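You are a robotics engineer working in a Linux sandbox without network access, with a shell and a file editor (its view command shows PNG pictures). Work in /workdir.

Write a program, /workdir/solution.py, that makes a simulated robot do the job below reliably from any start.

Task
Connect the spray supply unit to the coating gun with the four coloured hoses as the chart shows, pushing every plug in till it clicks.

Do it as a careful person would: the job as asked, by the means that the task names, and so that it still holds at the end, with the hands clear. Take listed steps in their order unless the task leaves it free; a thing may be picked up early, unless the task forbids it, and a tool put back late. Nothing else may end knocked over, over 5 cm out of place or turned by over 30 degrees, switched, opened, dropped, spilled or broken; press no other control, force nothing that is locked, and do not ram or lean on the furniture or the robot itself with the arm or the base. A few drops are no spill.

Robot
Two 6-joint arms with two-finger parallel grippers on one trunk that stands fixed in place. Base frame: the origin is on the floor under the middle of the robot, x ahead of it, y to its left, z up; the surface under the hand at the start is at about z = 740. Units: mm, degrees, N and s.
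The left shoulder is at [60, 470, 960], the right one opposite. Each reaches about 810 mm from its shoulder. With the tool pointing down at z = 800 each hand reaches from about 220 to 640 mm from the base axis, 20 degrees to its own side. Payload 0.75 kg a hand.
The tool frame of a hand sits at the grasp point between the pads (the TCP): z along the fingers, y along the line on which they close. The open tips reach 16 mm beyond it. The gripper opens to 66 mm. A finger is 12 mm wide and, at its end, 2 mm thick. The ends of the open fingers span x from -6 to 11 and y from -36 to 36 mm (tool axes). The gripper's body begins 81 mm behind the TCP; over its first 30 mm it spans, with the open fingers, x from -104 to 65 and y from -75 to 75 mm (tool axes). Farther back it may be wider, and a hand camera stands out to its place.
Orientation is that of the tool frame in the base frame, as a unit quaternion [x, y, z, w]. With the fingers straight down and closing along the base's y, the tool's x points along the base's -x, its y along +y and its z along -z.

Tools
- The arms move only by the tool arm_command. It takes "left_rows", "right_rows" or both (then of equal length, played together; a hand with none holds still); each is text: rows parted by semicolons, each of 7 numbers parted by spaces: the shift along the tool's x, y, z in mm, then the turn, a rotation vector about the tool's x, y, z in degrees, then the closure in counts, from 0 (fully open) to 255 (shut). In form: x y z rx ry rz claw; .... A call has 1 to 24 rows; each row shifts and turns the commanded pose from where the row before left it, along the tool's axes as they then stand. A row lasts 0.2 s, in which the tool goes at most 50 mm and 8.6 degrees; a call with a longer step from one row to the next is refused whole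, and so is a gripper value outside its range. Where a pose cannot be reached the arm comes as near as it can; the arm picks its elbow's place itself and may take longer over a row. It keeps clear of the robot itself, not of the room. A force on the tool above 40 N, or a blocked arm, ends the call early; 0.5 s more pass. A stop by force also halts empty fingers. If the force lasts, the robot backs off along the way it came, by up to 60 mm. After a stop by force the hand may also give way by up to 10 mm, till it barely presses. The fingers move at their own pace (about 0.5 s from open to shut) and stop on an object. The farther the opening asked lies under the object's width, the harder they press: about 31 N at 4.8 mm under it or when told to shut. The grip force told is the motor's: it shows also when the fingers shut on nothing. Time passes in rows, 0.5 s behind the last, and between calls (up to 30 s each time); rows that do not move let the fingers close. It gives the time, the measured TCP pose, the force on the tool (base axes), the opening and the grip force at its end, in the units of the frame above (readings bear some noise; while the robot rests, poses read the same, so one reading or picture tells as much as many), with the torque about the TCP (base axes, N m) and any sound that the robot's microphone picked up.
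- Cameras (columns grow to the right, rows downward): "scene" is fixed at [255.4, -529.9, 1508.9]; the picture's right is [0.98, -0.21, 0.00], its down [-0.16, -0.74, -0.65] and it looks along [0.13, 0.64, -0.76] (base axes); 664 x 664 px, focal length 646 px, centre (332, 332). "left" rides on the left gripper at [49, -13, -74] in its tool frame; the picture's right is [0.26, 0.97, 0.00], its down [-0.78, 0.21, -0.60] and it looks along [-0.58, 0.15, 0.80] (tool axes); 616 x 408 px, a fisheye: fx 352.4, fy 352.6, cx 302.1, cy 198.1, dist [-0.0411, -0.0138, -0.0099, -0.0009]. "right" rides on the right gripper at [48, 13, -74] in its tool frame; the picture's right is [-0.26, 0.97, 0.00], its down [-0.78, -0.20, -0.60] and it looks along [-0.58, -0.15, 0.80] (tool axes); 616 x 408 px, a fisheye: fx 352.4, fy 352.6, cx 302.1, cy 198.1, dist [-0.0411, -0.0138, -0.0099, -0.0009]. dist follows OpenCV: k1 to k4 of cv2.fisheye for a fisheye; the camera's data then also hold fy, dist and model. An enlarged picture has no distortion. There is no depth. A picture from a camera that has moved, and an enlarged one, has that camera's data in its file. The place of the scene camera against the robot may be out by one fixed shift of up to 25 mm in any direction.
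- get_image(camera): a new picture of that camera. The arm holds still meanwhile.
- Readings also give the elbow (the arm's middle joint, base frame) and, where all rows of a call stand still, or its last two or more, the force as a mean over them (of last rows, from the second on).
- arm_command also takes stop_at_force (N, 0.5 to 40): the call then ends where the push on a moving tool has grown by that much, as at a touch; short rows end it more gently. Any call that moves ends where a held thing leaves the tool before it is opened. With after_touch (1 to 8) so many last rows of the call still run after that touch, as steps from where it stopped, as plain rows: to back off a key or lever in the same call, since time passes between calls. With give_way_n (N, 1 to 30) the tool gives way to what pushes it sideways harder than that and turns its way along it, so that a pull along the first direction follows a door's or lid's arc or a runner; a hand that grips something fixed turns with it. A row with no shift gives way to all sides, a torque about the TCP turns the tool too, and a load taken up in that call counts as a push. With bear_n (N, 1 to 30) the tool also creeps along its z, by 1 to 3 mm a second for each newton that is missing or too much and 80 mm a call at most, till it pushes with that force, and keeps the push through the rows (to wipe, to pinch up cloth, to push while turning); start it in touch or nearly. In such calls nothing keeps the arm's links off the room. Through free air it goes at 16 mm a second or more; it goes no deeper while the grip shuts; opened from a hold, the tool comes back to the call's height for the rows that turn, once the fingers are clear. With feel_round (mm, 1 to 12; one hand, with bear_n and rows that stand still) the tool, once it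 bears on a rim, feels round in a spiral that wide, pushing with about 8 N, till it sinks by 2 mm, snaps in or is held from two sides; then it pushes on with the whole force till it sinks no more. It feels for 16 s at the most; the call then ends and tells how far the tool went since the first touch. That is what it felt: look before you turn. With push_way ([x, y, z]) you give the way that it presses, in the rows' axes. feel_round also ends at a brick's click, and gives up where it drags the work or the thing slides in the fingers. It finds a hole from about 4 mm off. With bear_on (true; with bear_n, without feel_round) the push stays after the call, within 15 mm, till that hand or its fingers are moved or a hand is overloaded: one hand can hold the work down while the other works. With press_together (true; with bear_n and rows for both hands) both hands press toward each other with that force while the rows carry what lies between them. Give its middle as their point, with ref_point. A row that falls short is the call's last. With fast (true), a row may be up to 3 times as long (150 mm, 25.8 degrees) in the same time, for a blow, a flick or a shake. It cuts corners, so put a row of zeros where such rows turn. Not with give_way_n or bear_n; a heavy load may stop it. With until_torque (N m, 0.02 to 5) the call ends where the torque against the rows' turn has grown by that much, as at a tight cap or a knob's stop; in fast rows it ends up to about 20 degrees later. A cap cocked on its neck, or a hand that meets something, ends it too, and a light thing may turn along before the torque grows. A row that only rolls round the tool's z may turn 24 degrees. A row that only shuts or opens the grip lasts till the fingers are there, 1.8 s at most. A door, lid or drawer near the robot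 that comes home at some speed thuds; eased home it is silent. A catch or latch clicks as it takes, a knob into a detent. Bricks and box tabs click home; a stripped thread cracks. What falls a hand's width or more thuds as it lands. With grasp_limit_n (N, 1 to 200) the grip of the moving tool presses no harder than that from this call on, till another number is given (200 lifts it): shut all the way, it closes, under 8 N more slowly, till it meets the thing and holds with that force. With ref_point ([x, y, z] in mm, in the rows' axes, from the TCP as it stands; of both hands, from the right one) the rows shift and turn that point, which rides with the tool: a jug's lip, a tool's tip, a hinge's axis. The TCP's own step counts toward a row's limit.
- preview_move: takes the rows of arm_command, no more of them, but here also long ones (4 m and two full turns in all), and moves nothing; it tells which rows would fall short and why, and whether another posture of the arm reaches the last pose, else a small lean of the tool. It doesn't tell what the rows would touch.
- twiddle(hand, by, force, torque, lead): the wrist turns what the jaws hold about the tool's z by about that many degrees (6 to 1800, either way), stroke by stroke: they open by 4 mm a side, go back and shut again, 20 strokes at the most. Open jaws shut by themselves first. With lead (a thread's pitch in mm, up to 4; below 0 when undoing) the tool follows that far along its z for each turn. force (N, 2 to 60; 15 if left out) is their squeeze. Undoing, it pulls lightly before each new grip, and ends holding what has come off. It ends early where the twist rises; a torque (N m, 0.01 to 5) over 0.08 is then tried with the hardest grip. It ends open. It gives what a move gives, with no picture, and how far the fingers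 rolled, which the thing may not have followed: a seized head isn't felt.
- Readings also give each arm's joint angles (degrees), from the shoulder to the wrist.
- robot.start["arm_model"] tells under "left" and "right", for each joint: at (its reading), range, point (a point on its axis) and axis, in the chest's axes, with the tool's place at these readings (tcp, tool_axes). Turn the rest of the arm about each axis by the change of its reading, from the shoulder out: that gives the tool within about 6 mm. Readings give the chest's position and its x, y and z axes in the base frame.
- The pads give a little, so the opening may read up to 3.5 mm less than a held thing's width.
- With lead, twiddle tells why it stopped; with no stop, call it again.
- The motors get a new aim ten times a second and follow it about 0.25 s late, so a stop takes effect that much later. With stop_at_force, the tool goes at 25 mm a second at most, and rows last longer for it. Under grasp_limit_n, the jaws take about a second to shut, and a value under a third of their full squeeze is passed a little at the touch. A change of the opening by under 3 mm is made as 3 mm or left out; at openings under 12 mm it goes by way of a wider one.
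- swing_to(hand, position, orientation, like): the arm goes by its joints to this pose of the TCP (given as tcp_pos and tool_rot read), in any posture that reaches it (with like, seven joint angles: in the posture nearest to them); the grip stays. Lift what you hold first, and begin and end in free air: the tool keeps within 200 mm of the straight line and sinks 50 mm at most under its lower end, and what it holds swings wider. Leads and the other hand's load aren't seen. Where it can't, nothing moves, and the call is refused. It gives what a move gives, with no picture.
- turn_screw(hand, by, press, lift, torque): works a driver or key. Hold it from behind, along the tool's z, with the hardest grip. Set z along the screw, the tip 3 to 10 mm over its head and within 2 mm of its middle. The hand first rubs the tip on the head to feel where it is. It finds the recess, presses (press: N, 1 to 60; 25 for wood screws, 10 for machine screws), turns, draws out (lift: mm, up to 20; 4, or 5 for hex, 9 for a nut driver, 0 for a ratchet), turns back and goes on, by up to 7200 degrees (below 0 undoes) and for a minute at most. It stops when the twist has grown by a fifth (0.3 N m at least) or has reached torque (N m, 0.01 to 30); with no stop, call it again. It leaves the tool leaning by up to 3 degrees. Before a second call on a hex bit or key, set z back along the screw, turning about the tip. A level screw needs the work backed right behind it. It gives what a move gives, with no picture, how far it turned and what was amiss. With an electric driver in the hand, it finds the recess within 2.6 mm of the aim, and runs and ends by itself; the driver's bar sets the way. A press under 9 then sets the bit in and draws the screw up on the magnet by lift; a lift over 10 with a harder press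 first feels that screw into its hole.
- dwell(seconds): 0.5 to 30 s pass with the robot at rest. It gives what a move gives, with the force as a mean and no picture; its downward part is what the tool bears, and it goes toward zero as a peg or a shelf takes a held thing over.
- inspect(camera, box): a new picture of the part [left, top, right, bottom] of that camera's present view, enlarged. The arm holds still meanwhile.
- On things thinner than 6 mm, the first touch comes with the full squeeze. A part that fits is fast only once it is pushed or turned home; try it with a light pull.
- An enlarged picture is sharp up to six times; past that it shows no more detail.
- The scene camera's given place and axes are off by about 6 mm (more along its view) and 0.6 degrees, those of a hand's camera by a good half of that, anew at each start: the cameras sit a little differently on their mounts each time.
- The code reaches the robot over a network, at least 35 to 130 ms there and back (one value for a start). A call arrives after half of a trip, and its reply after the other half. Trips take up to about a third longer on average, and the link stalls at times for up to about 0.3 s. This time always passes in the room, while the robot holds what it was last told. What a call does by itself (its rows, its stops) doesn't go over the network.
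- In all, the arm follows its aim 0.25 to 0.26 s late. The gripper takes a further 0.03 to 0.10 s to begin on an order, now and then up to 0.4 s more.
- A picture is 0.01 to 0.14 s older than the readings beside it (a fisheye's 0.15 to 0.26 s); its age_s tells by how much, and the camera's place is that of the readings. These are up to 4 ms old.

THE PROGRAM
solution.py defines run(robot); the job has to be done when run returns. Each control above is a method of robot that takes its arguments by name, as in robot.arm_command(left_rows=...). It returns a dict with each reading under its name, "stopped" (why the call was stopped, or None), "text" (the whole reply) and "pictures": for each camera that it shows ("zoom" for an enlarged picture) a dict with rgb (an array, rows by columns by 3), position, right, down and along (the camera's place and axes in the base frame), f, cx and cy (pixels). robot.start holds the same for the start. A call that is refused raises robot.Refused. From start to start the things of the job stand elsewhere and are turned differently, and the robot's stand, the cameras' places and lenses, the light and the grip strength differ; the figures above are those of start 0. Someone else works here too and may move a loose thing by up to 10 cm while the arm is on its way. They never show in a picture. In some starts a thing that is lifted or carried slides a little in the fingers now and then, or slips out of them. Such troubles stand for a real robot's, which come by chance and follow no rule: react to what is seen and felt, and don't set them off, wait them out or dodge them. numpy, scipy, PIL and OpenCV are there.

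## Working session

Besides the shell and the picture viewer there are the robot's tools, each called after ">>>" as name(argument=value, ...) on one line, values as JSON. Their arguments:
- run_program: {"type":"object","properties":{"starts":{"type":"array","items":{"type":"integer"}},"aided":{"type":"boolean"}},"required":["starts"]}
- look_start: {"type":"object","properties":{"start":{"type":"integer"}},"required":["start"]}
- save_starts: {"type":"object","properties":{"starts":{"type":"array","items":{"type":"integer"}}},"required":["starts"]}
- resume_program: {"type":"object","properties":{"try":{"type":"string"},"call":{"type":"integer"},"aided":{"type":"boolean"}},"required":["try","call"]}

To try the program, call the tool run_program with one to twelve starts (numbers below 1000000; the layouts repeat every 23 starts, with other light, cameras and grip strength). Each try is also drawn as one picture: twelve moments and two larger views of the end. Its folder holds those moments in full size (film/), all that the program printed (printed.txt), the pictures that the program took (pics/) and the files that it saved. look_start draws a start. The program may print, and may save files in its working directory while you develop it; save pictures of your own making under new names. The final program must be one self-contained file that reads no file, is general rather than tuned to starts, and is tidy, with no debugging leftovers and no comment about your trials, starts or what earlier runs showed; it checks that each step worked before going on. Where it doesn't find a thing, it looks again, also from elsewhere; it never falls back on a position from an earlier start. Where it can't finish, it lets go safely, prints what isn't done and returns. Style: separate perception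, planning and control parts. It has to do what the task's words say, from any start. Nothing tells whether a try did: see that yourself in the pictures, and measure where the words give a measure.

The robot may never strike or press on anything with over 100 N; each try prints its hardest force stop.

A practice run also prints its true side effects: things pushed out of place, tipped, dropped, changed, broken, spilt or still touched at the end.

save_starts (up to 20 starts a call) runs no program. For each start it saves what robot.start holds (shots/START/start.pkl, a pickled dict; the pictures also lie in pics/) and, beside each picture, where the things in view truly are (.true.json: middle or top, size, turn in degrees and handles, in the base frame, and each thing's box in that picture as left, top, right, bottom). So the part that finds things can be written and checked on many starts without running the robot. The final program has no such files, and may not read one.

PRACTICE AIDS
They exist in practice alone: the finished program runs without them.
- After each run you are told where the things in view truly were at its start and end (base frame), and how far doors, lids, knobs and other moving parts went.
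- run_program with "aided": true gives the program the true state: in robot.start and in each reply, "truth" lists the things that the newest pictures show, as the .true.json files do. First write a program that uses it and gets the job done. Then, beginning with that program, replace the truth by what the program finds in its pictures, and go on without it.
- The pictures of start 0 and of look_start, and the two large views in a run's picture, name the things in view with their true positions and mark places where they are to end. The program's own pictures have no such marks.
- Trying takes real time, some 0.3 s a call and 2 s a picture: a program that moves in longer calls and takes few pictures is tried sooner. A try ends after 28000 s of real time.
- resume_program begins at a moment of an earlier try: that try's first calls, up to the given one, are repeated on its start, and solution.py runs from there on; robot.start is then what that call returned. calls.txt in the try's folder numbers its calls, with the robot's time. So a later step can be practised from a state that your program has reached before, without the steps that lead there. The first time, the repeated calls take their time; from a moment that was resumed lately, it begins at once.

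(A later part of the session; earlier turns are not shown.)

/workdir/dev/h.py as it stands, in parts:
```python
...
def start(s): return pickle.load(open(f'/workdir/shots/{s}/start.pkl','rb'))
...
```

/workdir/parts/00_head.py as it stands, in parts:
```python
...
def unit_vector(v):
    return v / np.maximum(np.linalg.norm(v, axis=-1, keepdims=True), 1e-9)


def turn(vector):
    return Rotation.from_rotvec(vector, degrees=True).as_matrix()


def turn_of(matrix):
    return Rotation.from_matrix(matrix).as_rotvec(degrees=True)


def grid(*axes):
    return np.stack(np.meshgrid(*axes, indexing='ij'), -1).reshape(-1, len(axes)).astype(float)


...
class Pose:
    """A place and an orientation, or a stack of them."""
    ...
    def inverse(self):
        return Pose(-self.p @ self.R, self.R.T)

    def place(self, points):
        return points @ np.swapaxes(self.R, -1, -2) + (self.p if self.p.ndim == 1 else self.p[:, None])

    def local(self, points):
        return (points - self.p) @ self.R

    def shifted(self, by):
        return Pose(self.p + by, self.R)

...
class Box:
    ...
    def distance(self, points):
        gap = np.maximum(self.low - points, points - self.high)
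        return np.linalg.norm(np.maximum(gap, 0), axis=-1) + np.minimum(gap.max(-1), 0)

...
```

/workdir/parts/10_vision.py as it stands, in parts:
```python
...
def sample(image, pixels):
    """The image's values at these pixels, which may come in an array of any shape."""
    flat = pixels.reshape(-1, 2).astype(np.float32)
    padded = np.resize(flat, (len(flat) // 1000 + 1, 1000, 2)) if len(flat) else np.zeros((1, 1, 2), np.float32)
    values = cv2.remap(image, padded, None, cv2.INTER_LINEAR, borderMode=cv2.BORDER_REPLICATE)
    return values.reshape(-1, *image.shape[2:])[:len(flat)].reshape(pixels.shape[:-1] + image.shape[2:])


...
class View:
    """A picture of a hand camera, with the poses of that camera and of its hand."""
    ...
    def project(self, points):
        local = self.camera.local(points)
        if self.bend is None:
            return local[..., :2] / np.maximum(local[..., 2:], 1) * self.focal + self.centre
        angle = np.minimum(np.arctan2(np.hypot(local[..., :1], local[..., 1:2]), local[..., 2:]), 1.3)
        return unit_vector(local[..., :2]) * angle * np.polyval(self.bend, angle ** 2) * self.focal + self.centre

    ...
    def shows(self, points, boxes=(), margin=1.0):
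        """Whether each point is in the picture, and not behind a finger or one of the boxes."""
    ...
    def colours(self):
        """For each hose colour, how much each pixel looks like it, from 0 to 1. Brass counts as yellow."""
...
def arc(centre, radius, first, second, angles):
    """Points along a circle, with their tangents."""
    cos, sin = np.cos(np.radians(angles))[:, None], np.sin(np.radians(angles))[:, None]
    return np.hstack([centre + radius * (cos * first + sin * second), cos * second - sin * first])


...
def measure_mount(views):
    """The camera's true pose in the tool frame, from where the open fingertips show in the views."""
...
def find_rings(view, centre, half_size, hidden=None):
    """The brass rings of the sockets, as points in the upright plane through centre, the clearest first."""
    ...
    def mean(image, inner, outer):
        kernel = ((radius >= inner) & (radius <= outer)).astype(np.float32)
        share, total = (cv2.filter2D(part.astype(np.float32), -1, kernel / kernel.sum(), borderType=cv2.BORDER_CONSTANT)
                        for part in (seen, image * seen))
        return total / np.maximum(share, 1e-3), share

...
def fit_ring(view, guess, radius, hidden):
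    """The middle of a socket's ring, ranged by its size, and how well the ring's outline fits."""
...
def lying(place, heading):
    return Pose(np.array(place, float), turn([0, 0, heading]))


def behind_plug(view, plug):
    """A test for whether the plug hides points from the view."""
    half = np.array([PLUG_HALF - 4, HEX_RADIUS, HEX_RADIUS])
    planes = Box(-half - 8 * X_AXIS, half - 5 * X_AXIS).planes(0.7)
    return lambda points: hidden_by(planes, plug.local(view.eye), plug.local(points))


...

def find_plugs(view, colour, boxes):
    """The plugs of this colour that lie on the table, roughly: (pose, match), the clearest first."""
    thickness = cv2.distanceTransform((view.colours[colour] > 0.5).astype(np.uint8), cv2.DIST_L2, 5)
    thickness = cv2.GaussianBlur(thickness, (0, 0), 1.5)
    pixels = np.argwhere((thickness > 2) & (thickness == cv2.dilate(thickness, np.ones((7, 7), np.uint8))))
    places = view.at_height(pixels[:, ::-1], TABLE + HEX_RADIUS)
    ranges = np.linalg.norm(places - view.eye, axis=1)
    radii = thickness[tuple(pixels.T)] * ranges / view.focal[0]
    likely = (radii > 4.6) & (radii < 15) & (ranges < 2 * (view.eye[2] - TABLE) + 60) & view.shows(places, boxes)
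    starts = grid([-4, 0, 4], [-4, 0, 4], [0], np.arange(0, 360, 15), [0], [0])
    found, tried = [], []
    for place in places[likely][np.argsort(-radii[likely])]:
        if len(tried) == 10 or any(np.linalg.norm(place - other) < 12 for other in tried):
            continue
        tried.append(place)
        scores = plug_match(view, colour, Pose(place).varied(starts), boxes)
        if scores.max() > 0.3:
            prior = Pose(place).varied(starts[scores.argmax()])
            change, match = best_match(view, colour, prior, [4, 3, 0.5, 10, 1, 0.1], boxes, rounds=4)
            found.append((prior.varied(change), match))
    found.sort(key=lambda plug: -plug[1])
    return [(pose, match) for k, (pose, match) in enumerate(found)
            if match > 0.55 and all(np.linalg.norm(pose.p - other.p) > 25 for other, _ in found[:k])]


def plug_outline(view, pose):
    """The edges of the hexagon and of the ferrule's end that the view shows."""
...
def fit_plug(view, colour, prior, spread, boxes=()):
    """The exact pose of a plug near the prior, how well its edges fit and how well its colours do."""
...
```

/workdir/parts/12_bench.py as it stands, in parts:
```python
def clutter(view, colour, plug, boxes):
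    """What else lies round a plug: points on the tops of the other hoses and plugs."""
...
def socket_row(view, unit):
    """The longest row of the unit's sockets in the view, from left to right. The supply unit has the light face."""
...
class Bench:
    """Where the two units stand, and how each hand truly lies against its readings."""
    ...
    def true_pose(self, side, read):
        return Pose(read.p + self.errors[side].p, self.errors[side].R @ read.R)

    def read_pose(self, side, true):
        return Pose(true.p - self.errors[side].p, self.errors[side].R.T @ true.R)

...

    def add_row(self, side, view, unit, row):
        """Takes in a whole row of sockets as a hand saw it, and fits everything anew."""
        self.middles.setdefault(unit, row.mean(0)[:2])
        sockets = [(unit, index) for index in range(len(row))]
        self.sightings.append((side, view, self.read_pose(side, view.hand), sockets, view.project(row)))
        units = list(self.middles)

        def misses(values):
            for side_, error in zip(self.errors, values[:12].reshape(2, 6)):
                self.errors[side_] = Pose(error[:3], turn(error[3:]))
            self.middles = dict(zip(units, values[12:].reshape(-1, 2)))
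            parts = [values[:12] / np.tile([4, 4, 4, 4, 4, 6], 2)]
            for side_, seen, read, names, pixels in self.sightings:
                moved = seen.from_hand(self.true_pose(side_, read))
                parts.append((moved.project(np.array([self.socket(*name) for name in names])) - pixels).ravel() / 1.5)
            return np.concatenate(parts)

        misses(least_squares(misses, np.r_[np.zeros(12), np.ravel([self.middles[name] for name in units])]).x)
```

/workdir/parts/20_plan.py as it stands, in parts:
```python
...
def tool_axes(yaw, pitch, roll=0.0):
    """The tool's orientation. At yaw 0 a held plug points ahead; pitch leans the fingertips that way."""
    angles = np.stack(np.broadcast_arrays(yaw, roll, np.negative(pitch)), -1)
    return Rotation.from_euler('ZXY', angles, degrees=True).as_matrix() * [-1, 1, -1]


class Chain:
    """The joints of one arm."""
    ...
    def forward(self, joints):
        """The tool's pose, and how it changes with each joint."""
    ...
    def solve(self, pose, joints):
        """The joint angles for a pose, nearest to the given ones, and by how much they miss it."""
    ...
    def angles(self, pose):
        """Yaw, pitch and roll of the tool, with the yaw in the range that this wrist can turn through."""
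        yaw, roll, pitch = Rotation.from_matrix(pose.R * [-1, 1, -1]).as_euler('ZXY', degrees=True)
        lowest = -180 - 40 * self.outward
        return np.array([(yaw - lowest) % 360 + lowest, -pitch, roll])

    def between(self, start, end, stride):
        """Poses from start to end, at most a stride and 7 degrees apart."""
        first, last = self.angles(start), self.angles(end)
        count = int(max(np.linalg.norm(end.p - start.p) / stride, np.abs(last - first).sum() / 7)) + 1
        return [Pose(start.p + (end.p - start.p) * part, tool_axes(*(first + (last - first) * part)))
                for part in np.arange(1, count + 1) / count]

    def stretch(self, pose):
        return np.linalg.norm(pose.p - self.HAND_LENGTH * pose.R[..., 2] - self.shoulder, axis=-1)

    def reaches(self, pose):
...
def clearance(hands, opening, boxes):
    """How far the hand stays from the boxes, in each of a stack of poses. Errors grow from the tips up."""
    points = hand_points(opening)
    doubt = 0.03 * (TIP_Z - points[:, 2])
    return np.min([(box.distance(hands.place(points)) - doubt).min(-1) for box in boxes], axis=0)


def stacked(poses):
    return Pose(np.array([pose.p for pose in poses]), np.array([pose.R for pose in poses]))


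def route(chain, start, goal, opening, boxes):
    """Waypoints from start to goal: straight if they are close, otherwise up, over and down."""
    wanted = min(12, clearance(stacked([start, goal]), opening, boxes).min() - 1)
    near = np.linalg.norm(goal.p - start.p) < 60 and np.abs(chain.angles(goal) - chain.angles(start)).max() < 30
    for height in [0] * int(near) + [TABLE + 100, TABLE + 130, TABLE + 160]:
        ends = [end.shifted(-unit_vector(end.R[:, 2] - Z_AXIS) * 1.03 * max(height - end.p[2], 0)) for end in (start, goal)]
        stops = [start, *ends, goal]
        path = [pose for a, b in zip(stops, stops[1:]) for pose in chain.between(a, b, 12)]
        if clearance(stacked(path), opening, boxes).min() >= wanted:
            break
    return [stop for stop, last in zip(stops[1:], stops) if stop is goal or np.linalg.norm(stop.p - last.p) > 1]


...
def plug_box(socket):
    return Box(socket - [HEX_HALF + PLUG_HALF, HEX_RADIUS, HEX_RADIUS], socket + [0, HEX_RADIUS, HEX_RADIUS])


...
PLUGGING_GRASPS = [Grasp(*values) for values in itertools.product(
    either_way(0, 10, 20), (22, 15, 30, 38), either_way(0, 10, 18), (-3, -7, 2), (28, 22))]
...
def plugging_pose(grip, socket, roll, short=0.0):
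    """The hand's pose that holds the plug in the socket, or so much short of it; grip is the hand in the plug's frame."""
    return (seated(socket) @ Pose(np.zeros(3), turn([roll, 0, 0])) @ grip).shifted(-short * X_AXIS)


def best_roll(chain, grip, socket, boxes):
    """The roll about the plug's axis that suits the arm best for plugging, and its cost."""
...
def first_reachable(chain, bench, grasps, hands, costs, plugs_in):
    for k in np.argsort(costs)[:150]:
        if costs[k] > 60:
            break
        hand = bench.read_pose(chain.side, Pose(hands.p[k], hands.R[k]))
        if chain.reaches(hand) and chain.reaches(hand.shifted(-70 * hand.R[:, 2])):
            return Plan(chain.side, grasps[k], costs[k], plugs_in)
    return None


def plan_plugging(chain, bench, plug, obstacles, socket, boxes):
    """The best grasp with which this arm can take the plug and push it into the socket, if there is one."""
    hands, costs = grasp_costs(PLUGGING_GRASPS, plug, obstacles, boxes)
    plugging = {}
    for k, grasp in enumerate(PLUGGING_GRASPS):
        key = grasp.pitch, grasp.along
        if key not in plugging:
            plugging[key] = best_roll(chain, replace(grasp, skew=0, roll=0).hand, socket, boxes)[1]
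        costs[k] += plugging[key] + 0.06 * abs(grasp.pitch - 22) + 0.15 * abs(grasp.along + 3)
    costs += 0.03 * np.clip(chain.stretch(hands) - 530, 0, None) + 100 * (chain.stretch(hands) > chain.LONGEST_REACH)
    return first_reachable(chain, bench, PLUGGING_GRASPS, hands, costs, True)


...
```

View /workdir/tmp/m.png

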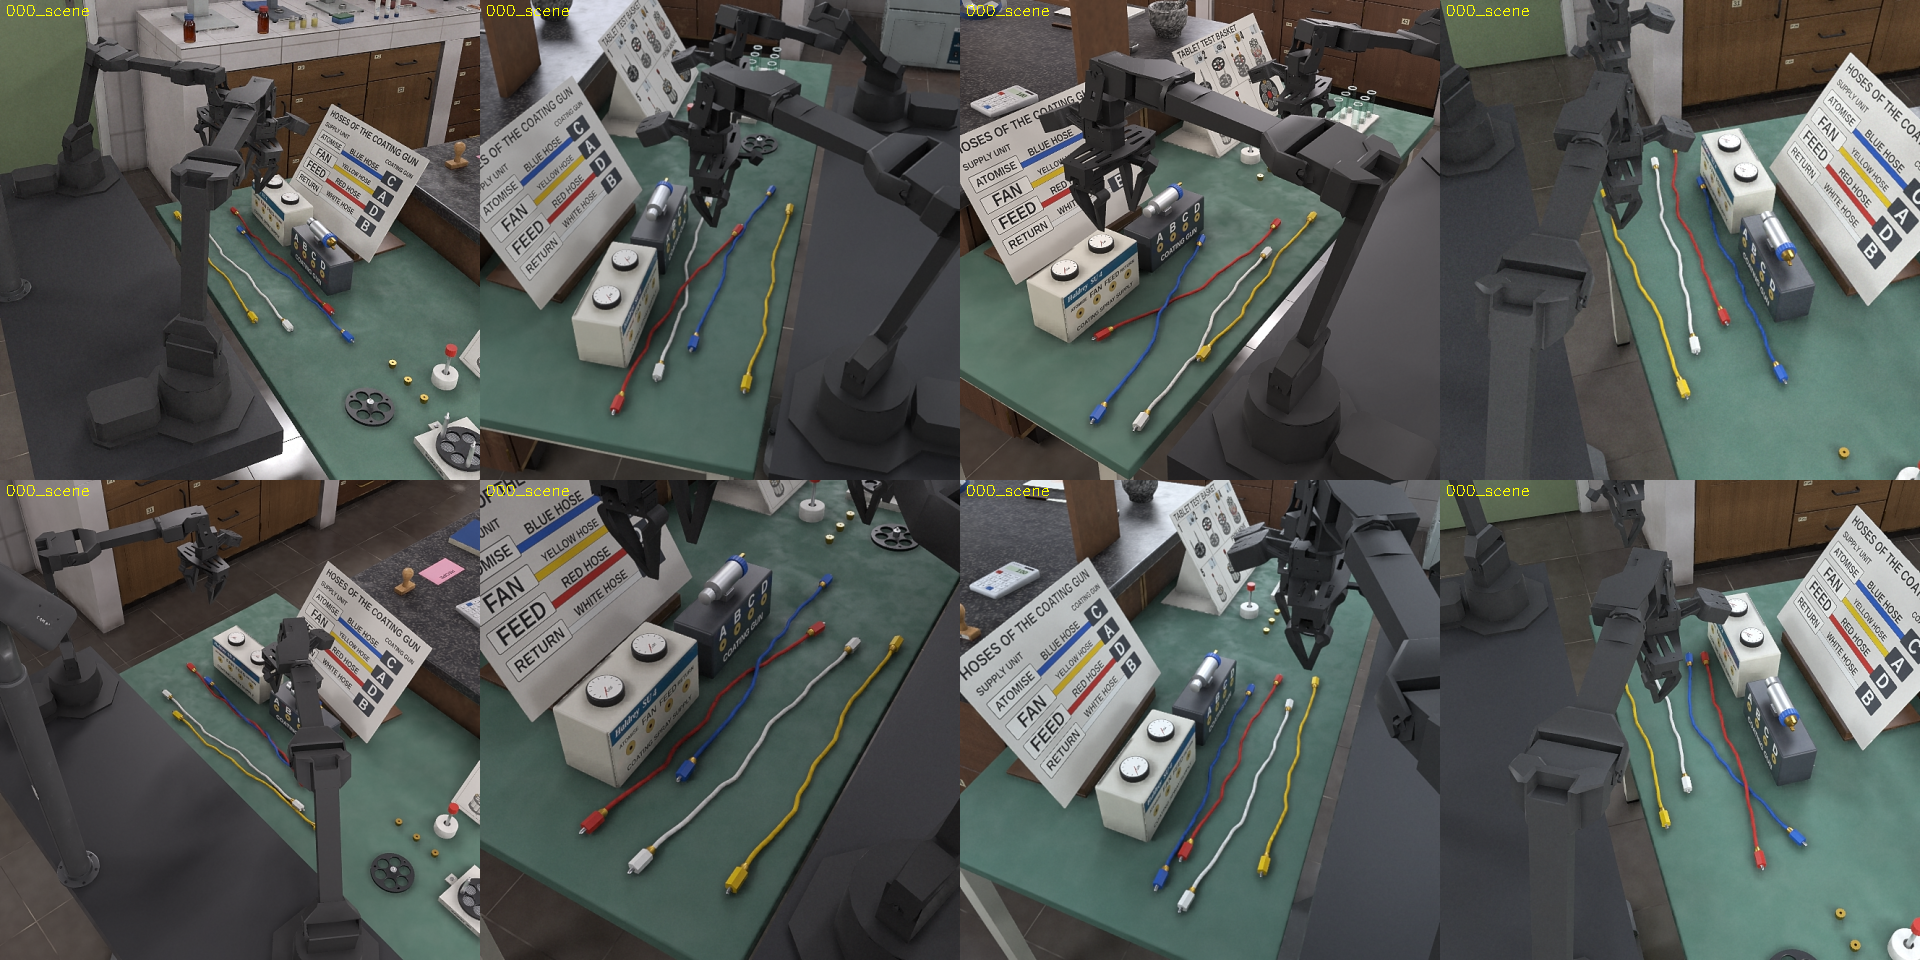

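```bash
cd /workdir; cat > parts/30_arm.py <<'EOF'


# ======================================================================================================
# Control
# ======================================================================================================

class Setback(Exception):
    """A step did not work out."""


def pose_in(reply, side):
    return Pose(np.array(reply[f'{side}_tcp_pos'], float), Rotation.from_quat(reply[f'{side}_tool_rot']).as_matrix())


def camera_in(picture):
    axes = np.transpose([picture['right'], picture['down'], picture['along']])
    return Pose(np.array(picture['position'], float), Rotation.from_matrix(axes).as_matrix())


class Lags:
    """How far each joint trails its command: by a sag, and by friction against the way it last went."""

    def __init__(self):
        self.values = np.array([[0, -0.45, 0.05, 0, 0, 0], [0.22, 1.15, 0.5, 0.22, 0.22, 0.2]]).T
        self.doubts = np.tile(np.diag([0.3, 0.15]) ** 2, (6, 1, 1))

    def expected(self, ways):
        return self.values[:, 0] + ways * self.values[:, 1]

    def learn(self, seen, ways, travel):
        """A Kalman filter for each joint."""
        self.doubts += np.diag([0.02, 0.008]) ** 2 * (1 + travel / 3)
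        for k in np.flatnonzero(ways):
            slope = np.array([1, ways[k]])
            gain = self.doubts[k] @ slope / (slope @ self.doubts[k] @ slope + 0.1 ** 2)
            self.values[k] += gain * np.clip(seen[k] - slope @ self.values[k], -1, 1)
            self.doubts[k] -= np.outer(gain, slope @ self.doubts[k])
        self.values[:, 1] = self.values[:, 1].clip(0.05)


class Arm:
    """One arm with its gripper and camera. Poses are the true ones, as far as the bench knows them."""

    def __init__(self, robot, side, bench):
        self.robot, self.side, self.bench = robot, side, bench
        self.chain = Chain(robot.start, side)
        self.lags = Lags()
        self.sounds = []
        self.take_in(robot.start)
        self.command, self.asked_opening = self.read, FULL_OPENING
        self.given_mount = self.mount = self.read.inverse() @ camera_in(robot.start['pictures'][side])

    @property
    def pose(self):
        return self.bench.true_pose(self.side, self.read)

    def take_in(self, reply):
        self.read = pose_in(reply, self.side)
        self.joints = self.chain.solve(self.read, np.array(reply[f'{self.side}_joint angles'])[Chain.MOVING])[0]
        self.opening = reply[f'{self.side}_opening']
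        self.force = np.array(reply[f'{self.side}_force'])
        self.stopped = reply['stopped']
        self.sounds += re.findall(r'heard: (.*)', reply['text'])

    def view_of(self, picture):
        read = camera_in(picture) @ self.given_mount.inverse()
        return View(picture, self.bench.true_pose(self.side, read), self.mount, self.opening)

    def look(self, points=None):
        """A new picture; with points, an enlarged one of the part that holds them."""
        if points is None:
            return self.view_of(self.robot.get_image(camera=self.side)['pictures'][self.side])
        whole = View(self.robot.start['pictures'][self.side], self.pose, self.mount, self.opening)
        pixels, size = whole.project(points), np.array(whole.rgb.shape[1::-1])
        half = np.clip(np.ptp(pixels, axis=0).max() / 2, 52, size.min() / 2 - 1)
        middle = np.clip((pixels.min(0) + pixels.max(0)) / 2, half, size - half)
        box = [int(value) for value in (*(middle - half), *(middle + half))]
        return self.view_of(self.robot.inspect(camera=self.side, box=box)['pictures']['zoom'])

    def send(self, commands):
        """Commands these poses, a row each, and holds the last for one more."""
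        claw = round(255 * (1 - self.asked_opening / FULL_OPENING))
        rows = []
        for command in [*commands, commands[-1]]:
            step = self.command.inverse() @ command
            count = int(max(np.linalg.norm(step.p) / 45, np.linalg.norm(turn_of(step.R)) / 8.3)) + 1
            part = turn_of(step.R) / count
            rows += [' '.join(f'{value:.3f}' for value in (*step.p @ turn(k * part) / count, *part)) + f' {claw}'
                     for k in range(count)]
            self.command = command
        for first in range(0, len(rows), 24):
            self.take_in(self.robot.arm_command(**{f'{self.side}_rows': ';'.join(rows[first:first + 24])}))
            if self.stopped:
                self.command = self.read
                return

    def move(self, *stops, stride=30.0):
        """Goes through these poses. Each joint's command leads it by as much as it is going to trail."""
        reads = [self.read] + [self.bench.read_pose(self.side, stop) for stop in stops]
        before = joints = self.joints
        ways, runs, commands = np.zeros(6), np.zeros(6), []
        for pose in (pose for a, b in zip(reads, reads[1:]) for pose in self.chain.between(a, b, stride)):
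            last, (joints, _) = joints, self.chain.solve(pose, joints)
            step = joints - last
            runs = np.where(step * runs >= 0, runs + step, step)
            ways = np.where(np.abs(runs) > 0.04, np.sign(runs), ways)
            commands.append(self.chain.forward(joints + self.lags.expected(ways))[0])
        self.send(commands)
        if self.stopped:
            raise Setback(f'the {self.side} arm was stopped: {self.stopped}')
        seen = self.chain.solve(self.command, joints)[0] - self.joints
        if np.abs(seen - self.lags.expected(ways)).max() > 2.5:
            self.command = self.chain.forward(self.joints + self.lags.expected(ways))[0]
            return
        moved, direct = self.joints - before, np.abs(joints - before - runs) < 0.01
        went = np.where(direct & (np.abs(moved) > 0.06), np.sign(moved), ways * (direct | (np.abs(runs) > 0.5)))
        self.lags.learn(seen, went, np.abs(moved).sum())

    def settle(self, pose, within, tries=3):
        """Corrects the hand's place until it is that near the pose; within is in the pose's tool axes."""
        for _ in range(tries):
            if np.linalg.norm(pose.local(self.pose.p) / within) < 1:
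                return
            self.move(pose)

    def travel(self, goal, boxes):
        self.move(*route(self.chain, self.pose, goal, max(self.opening, self.asked_opening), boxes))

    def grip(self, opening):
        self.asked_opening = opening
        self.send([self.command] * 2)

    def relax(self):
        """Takes the push off the joints."""
        self.send([self.chain.forward(self.joints + self.lags.expected(0))[0]])

    def heard(self, sound):
        """Whether the sound has come since it was last asked for."""
        others = [each for each in self.sounds if sound not in each]
        came, self.sounds = len(others) < len(self.sounds), others
        return came
EOF
```

```text
(no output)
```

```bash
cd /workdir; python3 - <<'EOF'
f='parts/30_arm.py'; s=open(f).read()
a=s.index("    def settle("); b=s.index("    def travel(")
s=s[:a]+'''    def reach(self, pose, within, point=np.zeros(3)):
        """Goes slowly to the pose, and corrects till the point (in the tool frame) is that near its place."""
        for _ in range(4):
            self.move(pose, stride=10.0)
            if np.linalg.norm(self.pose.place(point) - pose.place(point)) < within:
                return

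'''+s[b:]
open(f,'w').write(s)

f='parts/20_plan.py'; s=open(f).read()
s=s.replace('''    plugging = {}
    for k, grasp in enumerate(PLUGGING_GRASPS):
        key = grasp.pitch, grasp.along
        if key not in plugging:
            plugging[key] = best_roll(chain, replace(grasp, skew=0, roll=0).hand, socket, boxes)[1]
        costs[k] += plugging[key] + 0.06 * abs(grasp.pitch - 22) + 0.15 * abs(grasp.along + 3)
''','''    tilt = np.degrees(np.arcsin(plug.R[2, 0]))
    plugging = {}
    for k, grasp in enumerate(PLUGGING_GRASPS):
        key = grasp.pitch, grasp.along
        if key not in plugging:
            held = replace(grasp, skew=0, pitch=grasp.pitch - tilt, roll=0)
            plugging[key] = (best_roll(chain, held.hand, socket, boxes)[1] + 0.06 * abs(held.pitch - 22)
                             + 0.15 * abs(held.along + 3))
        costs[k] += plugging[key]
''')
s=s.replace('''        if chain.reaches(hand) and chain.reaches(hand.shifted(-70 * hand.R[:, 2])):''','''        if chain.reaches(hand) and chain.reaches(backed(hand, 70)):''')
s=s.replace('''def route(chain''','''def backed(hand, by):
    return hand.shifted(-by * hand.R[:, 2])


def viewpoint(chain, mount, target, distance, pitch):
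    """A pose that the arm reaches, from which its camera sees the target between the fingers; or None."""
    for yaw, lean in itertools.product((0, -15, -30, -45, -60), (0, 12, -12)):
        axes = tool_axes(yaw * chain.outward, pitch + lean)
        hand = Pose(target - axes @ mount.place(distance * Z_AXIS), axes)
        if chain.reaches(hand):
            return hand
    return None


def route(chain''')
s+='''

def plan_spot(chains, carrier, bench, plug, grasp, overview, socket, boxes):
    """A clear place that the carrier reaches with the plug, and from which an arm can plug it in."""
    places = grid(socket[0] - np.arange(70, 200, 15), plug.p[1] + np.arange(-200, 201, 20), [TABLE + HEX_RADIUS])
    footprint = grid(np.arange(-30, 31, 4), np.arange(-24, 25, 4), [-3]) @ turn([0, 0, plug.heading]).T
    points = places[:, None] + footprint
    covered = np.max([sample(image, overview.project(points)) for image in overview.colours.values()], axis=0)
    costs = (60 * np.where(overview.shows(points), covered, 0.08).mean(1) + 0.015 * np.linalg.norm(places - plug.p, axis=1)
             + 0.1 * np.clip(np.abs(places[:, 1] - socket[1]) - max(abs(plug.p[1] - socket[1]), 100), 0, None))
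    spots = [lying(place, plug.heading) for place in places]
    hands = stacked([spot @ grasp.hand for spot in spots])
    costs += 100 * (carrier.stretch(hands) > carrier.LONGEST_REACH - 15)
    pluggers = [chain for chain in chains if best_roll(chain, PLUGGING_GRASPS[0].hand, socket, [])[1] < 50]
    costs += 0.1 * np.clip(np.min([chain.stretch(hands) for chain in pluggers or chains], axis=0) - 520, 0, None)
    for k in np.argsort(costs)[:12]:
        if carrier.reaches(bench.read_pose(carrier.side, spots[k] @ grasp.hand)):
            return spots[k]
    return None
'''
s=s.replace('''    return np.min([(box.distance(hands.place(points)) - doubt).min(-1) for box in boxes], axis=0)''',
'''    placed = hands.place(points)
    return np.min([np.full(len(placed), 100.0)] + [(box.distance(placed) - doubt).min(-1) for box in boxes], axis=0)''')
open(f,'w').write(s)

f='parts/12_bench.py'; s=open(f).read()
a=s.index("    def add_row(")
s=s[:a]+'''    def add_rings(self, side, view, unit, rings):
        """Takes in a unit's rings as a hand saw them (a whole row the first time), and fits everything anew."""
        self.middles.setdefault(unit, rings.mean(0)[:2])
        indices = np.round(1.5 + (self.middles[unit][1] - rings[:, 1]) / SOCKET_PITCH) if len(rings) < 4 else range(4)
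        self.sightings.append((side, view, self.read_pose(side, view.hand), [(unit, index) for index in indices],
                               view.project(rings)))
'''+s[s.index("        units = list(self.middles)"):]
open(f,'w').write(s)
EOF
cat > parts/40_job.py <<'EOF'


@dataclass(eq=False)
class Link:
    """One end of a hose, and the socket that it belongs in."""
    colour: str
    unit: str
    index: int
    place: np.ndarray  # where its plug was last seen, or is first looked for
    plug: Pose = None
    done: bool = False
    tries: int = 0

    def __str__(self):
        return f'{self.colour} hose to socket {self.index + 1} of the {self.unit} unit'


class Job:
    MOST_TRIES = 7

    def __init__(self, robot):
        self.robot = robot
        self.bench = Bench()
        self.arms = {side: Arm(robot, side, self.bench) for side in ('left', 'right')}
        self.parked = set()
        self.links = []

    # ----- The room that the arms share

    def boxes(self):
        return self.bench.boxes() + [plug_box(self.socket(link)) for link in self.links if link.done]

    def socket(self, link):
        return self.bench.socket(link.unit, link.index)

    def park(self, arm):
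        if arm.side not in self.parked:
            arm.travel(Pose(np.array([270, 500 * arm.chain.outward, 990.0]), tool_axes(0, 0)), self.boxes())
            self.parked.add(arm.side)

    def use(self, side):
        """The arm on this side, with the other one out of its way."""
        self.park(self.arms['left' if side == 'right' else 'right'])
        self.parked.discard(side)
        return self.arms[side]

    def look_at(self, target, distance, pitch, sides):
        """A picture of the target by the first of these arms that can take it, with that arm; or two Nones."""
        for side in sides:
            hand = viewpoint(self.arms[side].chain, self.arms[side].mount, target, distance, pitch)
            if hand is not None:
                arm = self.use(side)
                arm.asked_opening = FULL_OPENING
                arm.travel(hand, self.boxes())
                return arm, arm.look()
        return None, None

    # ----- Finding things

    def find_unit(self, side, unit):
        """Finds the unit's sockets from above and from the front, which also shows how the hand truly lies."""
        arm = self.arms[side]
        views = [arm.view_of(self.robot.start['pictures'][side])]
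        arm.mount = measure_mount(views)
        row = socket_row(arm.view_of(views[0].picture), unit)
        first = np.array([500, 230 if unit == 'supply' else 0, SOCKET_Z])
        targets = [first + shift * Y_AXIS for shift in (0, 110, -110, 220, -220, 55, -55, 165, -165, 0)]
        for target in targets:
            view = self.look_at(row.mean(0) if len(row) else target, 340, 0, [side])[1]
            if view is not None:
                views.append(view)
                arm.mount = measure_mount(views)
                view = arm.view_of(view.picture)
            seen, row = len(row), [] if view is None else socket_row(view, unit)
            if len(row) == 4:
                self.bench.add_rings(side, view, unit, row)
                return self.sight_unit(side, unit, 250, 28)
            if len(row) < seen:
                row = []
        raise Setback(f'the sockets of the {unit} unit were not found')

    def sight_unit(self, side, unit, distance, pitch):
        view = self.look_at(self.bench.socket(unit, 1.5), distance, pitch, [side])[1]
        if view is not None:
            rings = find_rings(view, self.bench.socket(unit, 1.5), (100, 35))[:4]
            if len(rings) > 1:
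                self.bench.add_rings(side, view, unit, rings[np.argsort(-rings[:, 1])])

    def note_plugs(self, view, links):
        """Gives each plug in the view to the open link of its colour that expects one nearest to it."""
        face = min(x for x, _ in self.bench.middles.values())
        for colour in {link.colour for link in links}:
            ends = [link for link in self.links if link.colour == colour and not link.done]
            for plug, _ in find_plugs(view, colour, self.boxes(), lambda places: np.abs(places[:, 0] - face + 120) < 190)[::-1]:
                link = min(ends, key=lambda end: np.linalg.norm(end.place - plug.p))
                if link in links:
                    link.plug = plug
        for link in links:
            link.place = link.place if link.plug is None else link.plug.p

    def survey(self, links):
        """Looks over the table till the plugs of these links are found, the likeliest places first."""
        (face, left), (_, right) = self.bench.middles['supply'], self.bench.middles['gun']
        for pitch, start in ((-18, 235), (0, 300)):
            targets = [np.array([face - 110, y, TABLE]) for y in np.arange(left + start, right - 430, -130)]
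            while targets and (missing := [link for link in links if link.plug is None]):
                target = targets.pop(np.argmin([min(abs(link.place[1] - y) for link in missing) for _, y, _ in targets]))
                view = self.look_at(target, 330, pitch, self.sides_for(target))[1]
                if view is not None:
                    self.note_plugs(view, missing)

    def sides_for(self, place):
        """The two sides, the handier one first."""
        return sorted(self.arms, key=lambda side: (np.linalg.norm(self.arms[side].chain.shoulder - place)
                                                   + 120 * (side in self.parked)))

    # ----- Taking a plug

    def plan(self, link, obstacles):
        """How to take the link's plug: to plug it in, or else to lay it where that is easier."""
        boxes, plug = self.boxes(), link.plug
        obstacles = lying(plug.p, plug.heading).place(obstacles)

        def best(planner, *more):
            plans = [planner(arm.chain, self.bench, plug, obstacles, *more, boxes) for arm in self.arms.values()]
            return min(filter(None, plans), key=lambda plan: plan.cost + 2 * (plan.side in self.parked), default=None)

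        plugging = best(plan_plugging, self.socket(link))
        if plugging is not None and plugging.cost < 12:
            return plugging
        plans = list(filter(None, (plugging, best(plan_shifting))))
        if not plans:
            raise Setback('there is no way to take the plug')
        return min(plans, key=lambda plan: plan.cost + (0 if plan.plugs_in else 6 + 3 * link.tries))

    def examine(self, link, plan):
        """Measures the link's plug from above. Returns what lies round it, in its level frame."""
        arm, boxes = self.use(plan.side), self.boxes()
        hand = lying(link.plug.p, link.plug.heading) @ plan.grasp.hand
        above = next((pose for pose in (backed(hand, by) for by in (120, 95))
                      if arm.chain.reaches(self.bench.read_pose(arm.side, pose))), backed(hand, 70))
        arm.asked_opening = next((opening for opening in (FULL_OPENING, 45) if clearance(stacked([above]), opening, boxes) > 12),
                                 plan.grasp.opening)
        arm.travel(above, boxes)
        view = arm.look()
        link.plug = None
        self.note_plugs(view, [link])
        if link.plug is None:
            raise Setback('the plug is no longer where it was seen')
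        self.measure(view, link, link.plug, [4, 4, 5, 8, 6])
        return lying(link.plug.p, link.plug.heading).local(clutter(view, link.colour, link.plug, boxes))

    def measure(self, view, link, prior, spread):
        plug, support, match = fit_plug(view, link.colour, prior, spread, self.bench.boxes())
        if support + 0.5 * match < 0.7:
            link.plug = None
            raise Setback('the plug is not where it was expected')
        link.plug, link.place = plug, plug.p

    def pick(self, arm, link, grasp):
        """Takes the plug and lifts it. Returns the hand's pose in the plug's frame."""
        def hand():
            return lying(link.plug.p, link.plug.heading) @ grasp.hand

        if grasp.opening < arm.asked_opening:
            arm.grip(grasp.opening)
        arm.asked_opening = grasp.opening
        arm.move(backed(hand(), 70), backed(hand(), 36))
        self.measure(arm.look(round_plug(link.plug, 20)), link, link.plug, [5, 5, 4, 4, 4])
        arm.reach(backed(hand(), 16), 1.5)
        arm.reach(hand(), 2.0)
        grip = lying(link.plug.p, link.plug.heading).inverse() @ arm.pose
        lain, link.plug = link.plug, None
        arm.grip(0)
        self.check_hold(arm, grasp.on_hose)
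        arm.move(backed(arm.pose, 55))
        self.check_hold(arm, grasp.on_hose)
        return grip

    @staticmethod
    def check_hold(arm, on_hose=False):
        low, high = (2.5, 9) if on_hose else (12, 19.5)
        if not low < arm.opening < high:
            raise Setback(f'the fingers are {arm.opening:.0f} mm apart, so they do not hold the plug')

    def held(self, view, link, grip):
        """The hand's pose in the frame of the plug that it holds, as the view shows it."""
        plug, support, match = fit_plug(view, link.colour, view.hand @ grip.inverse(), [4, 0.7, 3, 3, 8])
        if support < 0.4:
            raise Setback('the plug has moved too far in the fingers')
        axis = plug.R[:, 0]
        side = unit_vector(np.cross(axis, view.hand.R[:, 2]))
        return Pose(plug.p, np.c_[axis, side, np.cross(axis, side)]).inverse() @ view.hand

    def put_down(self, arm, link, spot, grasp):
        hand = (spot @ grasp.hand).shifted(3 * Z_AXIS)
        arm.travel(backed(hand, 30), self.boxes())
        arm.reach(hand, 3.0)
        link.place = spot.p
        self.let_go(arm, grasp.opening)

    def let_go(self, arm, opening):
        arm.grip(opening)
        arm.move(backed(arm.pose, 70))

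    # ----- Plugging in

    def sight_socket(self, arm, link, socket, grip, within):
        """The socket's place and the hold on the plug, both from one picture."""
        self.check_hold(arm)
        around = socket + grid([0], [-1, 1], [-1, 1]) * (within + 13)
        view = arm.look(np.vstack([around, round_plug(arm.pose @ grip.inverse(), 5)]))
        grip = self.held(view, link, grip)
        hidden = behind_plug(view, view.hand @ grip.inverse())
        for guess in find_rings(view, socket, (within + 10, within + 10), hidden):
            ring, support = fit_ring(view, guess, RING_RADIUS[link.unit], hidden)
            if support > 0.3 and np.abs(guess - socket).max() <= within:
                return ring, grip
        return None, grip

    def plug_in(self, arm, link, grip):
        grip = self.held(arm.look(round_plug(arm.pose @ grip.inverse(), 8)), link, grip)
        expected, boxes = self.socket(link), self.boxes()
        roll, cost = best_roll(arm.chain, grip, expected, boxes)
        if cost > 40:
            raise Setback('the plug lies badly in the fingers')
        for aside in (5, -7, 17):
            arm.travel(plugging_pose(grip, expected - aside * Y_AXIS * arm.chain.outward, roll, 45), boxes)
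            socket, grip = self.sight_socket(arm, link, expected, grip, 20)
            if socket is not None:
                break
        for _ in range(3):
            if socket is None:
                raise Setback('the socket was not seen')
            arm.move(plugging_pose(grip, socket, roll, 25), stride=10.0)
            socket, grip = self.sight_socket(arm, link, socket, grip, 8)
            if socket is not None and self.push_home(arm, grip, socket, roll):
                link.done = True
                arm.relax()
                return self.let_go(arm, 26)
        raise Setback('the plug did not click in')

    def push_home(self, arm, grip, socket, roll):
        arm.reach(plugging_pose(grip, socket, roll, 14), 1.0, grip.local(PLUG_HALF * X_AXIS))
        arm.heard('snap')
        for beyond in (-3, 3, 7, 10, 13):
            arm.press(plugging_pose(grip, socket, roll, -beyond))
            if arm.heard('snap'):
                return True
            if arm.stopped:
                break
        return False

    # ----- The whole job

    def connect(self, link):
        if link.plug is None:
            self.survey([link])
        if link.plug is None:
            raise Setback('the plug was not found')
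        first = self.plan(link, np.zeros((0, 3)))
        obstacles = self.examine(link, first)
        plan = self.plan(link, obstacles)
        spot = lying([*link.plug.p[:2], TABLE + HEX_RADIUS], link.plug.heading)
        if not plan.plugs_in:
            arm, overview = self.look_at(np.array([self.socket(link)[0] - 110, link.place[1], TABLE]), 330, -18, [plan.side])
            spot = overview and plan_spot([each.chain for each in self.arms.values()], arm.chain, self.bench, link.plug,
                                          plan.grasp, overview, self.socket(link), self.boxes())
            if spot is None:
                raise Setback('there is no better place for the plug')
        if plan.side != first.side or not plan.plugs_in:
            self.examine(link, plan)
        arm = self.arms[plan.side]
        try:
            grip = self.pick(arm, link, plan.grasp)
            if plan.plugs_in:
                self.plug_in(arm, link, grip)
            else:
                self.put_down(arm, link, spot, plan.grasp)
                link.plug = spot
        except Setback:
            self.recover(arm, link, spot, plan.grasp)
            raise

    def recover(self, arm, link, spot, grasp):
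        """Lays down what the hand holds, and takes the hand up."""
        if arm.asked_opening == 0 and arm.opening > 2 and arm.pose.p[2] > TABLE + 35:
            arm.move(arm.pose.shifted(-np.clip(arm.pose.p[0] - self.socket(link)[0] + 60, 0, 45) * X_AXIS))
            self.put_down(arm, link, spot, grasp)
        else:
            link.place = np.array([*arm.pose.p[:2], TABLE])
            self.let_go(arm, grasp.opening)

    def next_link(self, links):
        """Plugs near the sockets go first, before other hoses can come to lie on them."""
        def lateness(link):
            away = np.abs(link.place - self.bench.socket(link.unit, 3 if link.unit == 'supply' else 0))
            return 0.7 * away[0] + away[1] + 150 * max(link.tries - 1, 0)
        return min(links, key=lateness)

    def work(self):
        self.find_unit('left', 'supply')
        self.find_unit('right', 'gun')
        for colour, indices in {'blue': (0, 2), 'yellow': (1, 0), 'red': (2, 3), 'white': (3, 1)}.items():
            for unit, index, outward in zip(('supply', 'gun'), indices, (105, -150)):
                self.links.append(Link(colour, unit, index, np.array([*self.bench.middles[unit] + [-110, outward], TABLE])))
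        for unit in ('supply', 'gun'):
            self.survey([link for link in self.links if link.unit == unit])
            while links := [link for link in self.links if link.unit == unit and not link.done and link.tries < self.MOST_TRIES]:
                link = self.next_link(links)
                link.tries += 1
                try:
                    self.connect(link)
                except Setback as setback:
                    print(f'{link}: {setback}')


def run(robot):
    job = Job(robot)
    try:
        job.work()
    except Setback as setback:
        print(f'Given up: {setback}')
    for arm in job.arms.values():
        job.park(arm)
    for link in job.links:
        if not link.done:
            print(f'Not done: {link}')
EOF
python3 - <<'EOF'
f='/workdir/parts/10_vision.py'; s=open(f).read()
s=s.replace('''def find_plugs(view, colour, boxes):
    """The plugs of this colour that lie on the table, roughly: (pose, match), the clearest first."""''','''def find_plugs(view, colour, boxes, area=lambda places: True):
    """The plugs of this colour that lie on the table in the area, roughly: (pose, match), the clearest first."""''')
s=s.replace("& (ranges < 2 * (view.eye[2] - TABLE) + 60) & view.shows(places, boxes)\n","& (ranges < 2 * (view.eye[2] - TABLE) + 60)\n    likely &= view.shows(places, boxes) & area(places)\n")
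s=s.replace('''def behind_plug(''','''def round_plug(plug, margin):
    """The corners of a block round the plug."""
    return plug.place(grid([-1, 1], [-1, 1], [-1, 1]) * (np.array([PLUG_HALF, HEX_RADIUS, 0]) + margin * np.array([1, 1, 0.5])))


def behind_plug(''')
open(f,'w').write(s)
f='/workdir/parts/30_arm.py'; s=open(f).read()
s=s.replace('''    def travel(self''','''    def press(self, pose):
        """Aims at a pose that lies beyond what the hand touches."""
        joints = self.chain.solve(self.bench.read_pose(self.side, pose), self.joints)[0]
        ways = np.clip((joints - self.joints) / 0.15, -1, 1)
        self.send([self.chain.forward(joints + self.lags.expected(ways))[0]])

    def travel(self''')
open(f,'w').write(s)
EOF
cat > parts/90_dev.py <<'EOF'


# ---- development hooks
import pickle, time, traceback, os
np.set_printoptions(suppress=True, precision=1, linewidth=200)
_log = open('log.txt', 'w', buffering=1)
_S = dict(n=0, truth=None, t=0, calls=0)
def LOG(*a): print('%5.1f #%d' % (_S['t'], _S['calls']), *a, file=_log)
def _dots(im, uv, col=(255, 0, 255), r=1.2):
    for u in np.reshape(uv, (-1, 2)):
        if np.abs(u).max() < 5000: cv2.circle(im, (int(round(u[0] * 16)), int(round(u[1] * 16))), int(r * 16), col, -1, cv2.LINE_AA, 4)
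    return im
def _im(v):
    if '_dbg' not in v.picture:
        v.picture['_dbg'] = v.rgb[..., ::-1].copy()
    return v.picture['_dbg']
def _save(v): cv2.imwrite('v%03d.jpg' % v.picture.get('_n', 0), _im(v)[::-1, ::-1])
def _tr(v, colour, p):
    t = v.picture.get('_truth')
    if isinstance(t, dict): t = t.get('things', t)
    c = [o for o in t or [] if o['name'] == colour + ' hose plug']
    if not c: return ''
    o = min(c, key=lambda o: np.linalg.norm(np.array(o['centre']) - p))
    return 'TRUE %s yaw %s tilt %s ERR %s' % (o['centre'], o['yaw'] + 90, o['tilt'], p - o['centre'])
def _wrap(owner, name, after=None, before=None):
    get = owner.__getitem__ if isinstance(owner, dict) else lambda n: getattr(owner, n)
    f = get(name)
    def g(*a, **k):
        if before: before(*a, **k)
        r = f(*a, **k)
        if after: after(r, *a, **k)
        return r
    if isinstance(owner, dict): owner[name] = g
    else: setattr(owner, name, g)
def _plug(r, v, colour, prior, *a):
    p, su, ma = r; loc = v.hand.inverse() @ p
    LOG('  fit_plug v%d' % v.picture.get('_n', 0), colour, p.p, 'head %.1f tilt %.1f' % (p.heading, np.degrees(np.arcsin(p.R[2, 0]))), 'moved', p.p - prior.p, 'inhand', loc.p, 'pitch %.1f sup %.2f match %.2f' % (np.degrees(np.arcsin(loc.R[2, 0])), su, ma), _tr(v, colour, p.p))
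    _dots(_im(v), v.project(p.place(plug_outline(v, p)[:, :3]))); _save(v)
def _plugs(r, v, colour, *a):
    for p, m in r:
        LOG('  found v%d' % v.picture.get('_n', 0), colour, p.p, 'head %.0f match %.2f' % (p.heading, m), _tr(v, colour, p.p))
        _dots(_im(v), v.project(p.place(np.array([[x, 0, 0.] for x in (0, 10, 20, 25, 30)]))), (0, 255, 255))
    _save(v)
def _ring(r, v, guess, radius, hidden):
    LOG('  fit_ring v%d' % v.picture.get('_n', 0), r[0], 'guess', guess, 'sup %.2f' % r[1])
    _dots(_im(v), v.project(arc(r[0], radius, Y_AXIS, Z_AXIS, np.arange(0, 360, 15))[:, :3]), (255, 0, 0)); _save(v)
def _rings(r, v, *a):
    _dots(_im(v), v.project(r), (0, 255, 0), 2); _save(v)
def _clut(r, v, *a):
    _dots(_im(v), v.project(r), (0, 128, 255), .6); _save(v)
_G = globals()
_wrap(_G, 'fit_plug', _plug); _wrap(_G, 'find_plugs', _plugs); _wrap(_G, 'fit_ring', _ring); _wrap(_G, 'find_rings', _rings); _wrap(_G, 'clutter', _clut)
_wrap(_G, 'socket_row', lambda r, v, u: LOG('  row', u, np.reshape(r, (-1, 3))[:, :2].ravel()))
_wrap(_G, 'measure_mount', lambda r, v: LOG('  mount', r.p))
_wrap(_G, 'best_roll', None)
_wrap(Bench, 'add_rings', lambda r, b, *a: LOG('  bench', b.middles, {k: (e.p, turn_of(e.R)) for k, e in b.errors.items()}))
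def _mv(r, arm, *stops, **k):
    g = stops[-1]
    LOG(' ', arm.side[0], 'move', g.p, arm.chain.angles(g), 'err', arm.pose.p - g.p, turn_of(arm.pose.R @ g.R.T), 'F', arm.force, 'open', arm.opening)
_wrap(Arm, 'move', _mv)
_wrap(Arm, 'press', lambda r, arm, g: LOG(' ', arm.side[0], 'press', g.p, 'err', arm.pose.p - g.p, turn_of(arm.pose.R @ g.R.T), 'F', arm.force, arm.sounds, arm.stopped or ''))
_wrap(Arm, 'grip', lambda r, arm, o: LOG(' ', arm.side[0], 'grip', o, arm.opening))
_wrap(Arm, 'relax', lambda r, arm: LOG(' ', arm.side[0], 'relax', arm.pose.p, arm.force))
def _look(v, arm, *a):
    pickle.dump(({k: x for k, x in v.picture.items() if k not in ('_dbg', 'rgb')}, v.hand.p, v.hand.R, v.mount.p, v.mount.R, v.opening, arm.side, {k: m for k, m in arm.bench.middles.items()}), open('v%03d.pkl' % v.picture['_n'], 'wb'))
    cv2.imwrite('r%03d.png' % v.picture['_n'], v.rgb[..., ::-1]); _save(v)
_wrap(Arm, 'look', _look)
_wrap(Job, 'plan', lambda r, j, l, o: LOG('  plan', r.side, r.grasp, 'cost %.1f' % r.cost, r.plugs_in, len(o)))
_wrap(Job, 'connect', before=lambda j, l: LOG('CONNECT', l, l.tries))
_wrap(Job, 'push_home', before=lambda j, arm, grip, socket, roll: LOG('  PUSH socket', socket, 'vs bench', socket - min((j.socket(l) for l in j.links), key=lambda s: np.linalg.norm(s - socket)), 'roll %.0f' % roll, 'grip', grip.p, arm.chain.angles(grip)))
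_print = print
def print(*a, **k):
    _print(*a, **k)
    if 'file' not in k: LOG('PRINT', *a)
class _Robot:
    def __init__(s, r): s._r = r; s.start = r.start; s.Refused = r.Refused
    def __getattr__(s, name):
        def f(**k):
            r = getattr(s._r, name)(**k); _S['calls'] += 1; _S['t'] = r.get('t', _S['t'])
            for p in (r.get('pictures') or {}).values():
                p['_n'] = _S['calls']; p['_truth'] = r.get('truth')
            h = re.findall(r'heard: .*', r['text'])
            if h or r.get('stopped'): LOG('   ', h, r.get('stopped'))
            return r
        return f
_run = run
def run(robot):
    t = time.time()
    try: _run(_Robot(robot))
    except Exception: print(traceback.format_exc())
    print('real %.0f s, sim %.0f s, %d calls' % (time.time() - t, _S['t'], _S['calls']))
EOF
cat > dev/mk.sh <<'EOF'
#!/bin/bash
cd /workdir
if [ "$1" = final ]; then cat parts/[0-8]*.py > solution.py; else cat parts/[0-9]*.py > solution.py; fi
python3 -m py_compile solution.py && wc -l solution.py
EOF
chmod +x dev/mk.sh; dev/mk.sh
```

```text
1386 solution.py
```

>>> run_program(starts=[22], aided=true)

```text
start 22: the program ran to its end; ended at 2606 s after 1672 calls; force stops 32, the hardest at 54 N; side effects: sg yellow hose a on the floor; sg yellow hose b on the floor; sg white hose a on the floor; sg white hose b on the floor; picture: runs/013_start22/film.png
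truly, at the start (base frame, mm): blue spray hose middle [433.0, 28.0, 744.0]; blue hose plug middle [442.0, 277.0, 747.0], turned -14.0 degrees; blue hose plug middle [500.0, -216.0, 747.0], turned -157.0 degrees; yellow spray hose middle [291.0, 142.0, 744.0]; yellow hose plug middle [298.0, 398.0, 747.0], turned -2.0 degrees; yellow hose plug middle [283.0, -115.0, 747.0], turned 178.0 degrees; red spray hose middle [452.0, 15.0, 747.0]; red hose plug middle [477.0, 271.0, 748.0], turned -6.0 degrees; red hose plug middle [421.0, -240.0, 748.0], turned 176.0 degrees; white spray hose middle [362.0, 204.0, 744.0]; white hose plug middle [394.0, 457.0, 747.0], turned -10.0 degrees; white hose plug middle [343.0, -52.0, 747.0], turned 174.0 degrees
truly, at the end (base frame, mm): blue spray hose middle [349.0, 157.0, 744.0]; blue hose plug middle [293.0, 402.0, 749.0], turned 3.0 degrees; blue hose plug middle [465.0, -70.0, 747.0], turned -146.0 degrees; yellow spray hose middle [163.0, 480.0, 6.0]; yellow hose plug middle [81.0, 319.0, 9.0], turned 4.0 degrees; yellow hose plug middle [311.0, 398.0, 9.0], turned 27.0 degrees; red spray hose middle [374.0, 103.0, 748.0]; red hose plug middle [382.0, 360.0, 749.0], turned 174.0 degrees; red hose plug middle [382.0, -153.0, 750.0], turned 2.0 degrees; white spray hose middle [261.0, 277.0, 6.0]; white hose plug middle [77.0, 269.0, 9.0], turned 68.0 degrees; white hose plug middle [257.0, 448.0, 9.0], turned 38.0 degrees; basket top plate middle [402.0, -450.0, 752.0], turned -90.0 degrees; basket frame middle [492.0, -620.0, 788.0], turned -90.0 degrees; brass basket nut middle [512.0, -480.0, 746.0], turned 90.0 degrees; brass basket nut middle [512.0, -425.0, 746.0], turned 90.0 degrees
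ose to socket 2 of the supply unit: the plug was not found
white hose to socket 4 of the supply unit: the plug is no longer where it was seen
blue hose to socket 3 of the gun unit: the plug is no longer where it was seen
blue hose to socket 3 of the gun unit: the fingers are 0 mm apart, so they do not hold the plug
yellow hose to socket 1 of the gun unit: the plug was not found
yellow hose to socket 1 of the gun unit: the plug was not found
white hose to socket 2 of the gun unit: the plug was not found
white hose to socket 2 of the gun unit: the plug is no longer where it was seen
blue hose to socket 3 of the gun unit: the fingers are 0 mm apart, so they do not hold the plug
red hose to socket 4 of the gun unit: the plug is no longer where it was seen
red hose to socket 4 of the gun unit: the plug did not click in
yellow hose to socket 1 of the gun unit: the plug was not found
red hose to socket 4 of the gun unit: the socket was not seen
blue hose to socket 3 of the gun unit: the plug has moved too far in the fingers
yellow hose to socket 1 of the gun unit: the plug is no longer where it was seen
red hose to socket 4 of the gun unit: the socket was not seen
blue hose to socket 3 of the gun unit: the socket was not seen
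red hose to socket 4 of the gun unit: the plug did not click in
blue hose to socket 3 of the gun unit: the socket was not seen
white hose to socket 2 of the gun unit: the plug was not found
red hose to socket 4 of the gun unit: the plug did not click in
blue hose to socket 3 of the gun unit: the socket was not seen
yellow hose to socket 1 of the gun unit: the plug was not found
white hose to socket 2 of the gun unit: the plug was not found
red hose to socket 4 of the gun unit: the plug did not click in
yellow hose to socket 1 of the gun unit: the plug was not found
white hose to socket 2 of the gun unit: the plug was not found
yellow hose to socket 1 of the gun unit: the plug was not found
white hose to socket 2 of the gun unit: the plug was not found
white hose to socket 2 of the gun unit: the plug was not found
Not done: blue hose to socket 1 of the supply unit
Not done: blue hose to socket 3 of the gun unit
Not done: yellow hose to socket 2 of the supply unit
Not done: yellow hose to socket 1 of the gun unit
Not done: red hose to socket 3 of the supply unit
Not done: red hose to socket 4 of the gun unit
Not done: white hose to socket 4 of the supply unit
Not done: white hose to socket 2 of the gun unit
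real 4905 s, sim 2606 s, 1672 calls
```

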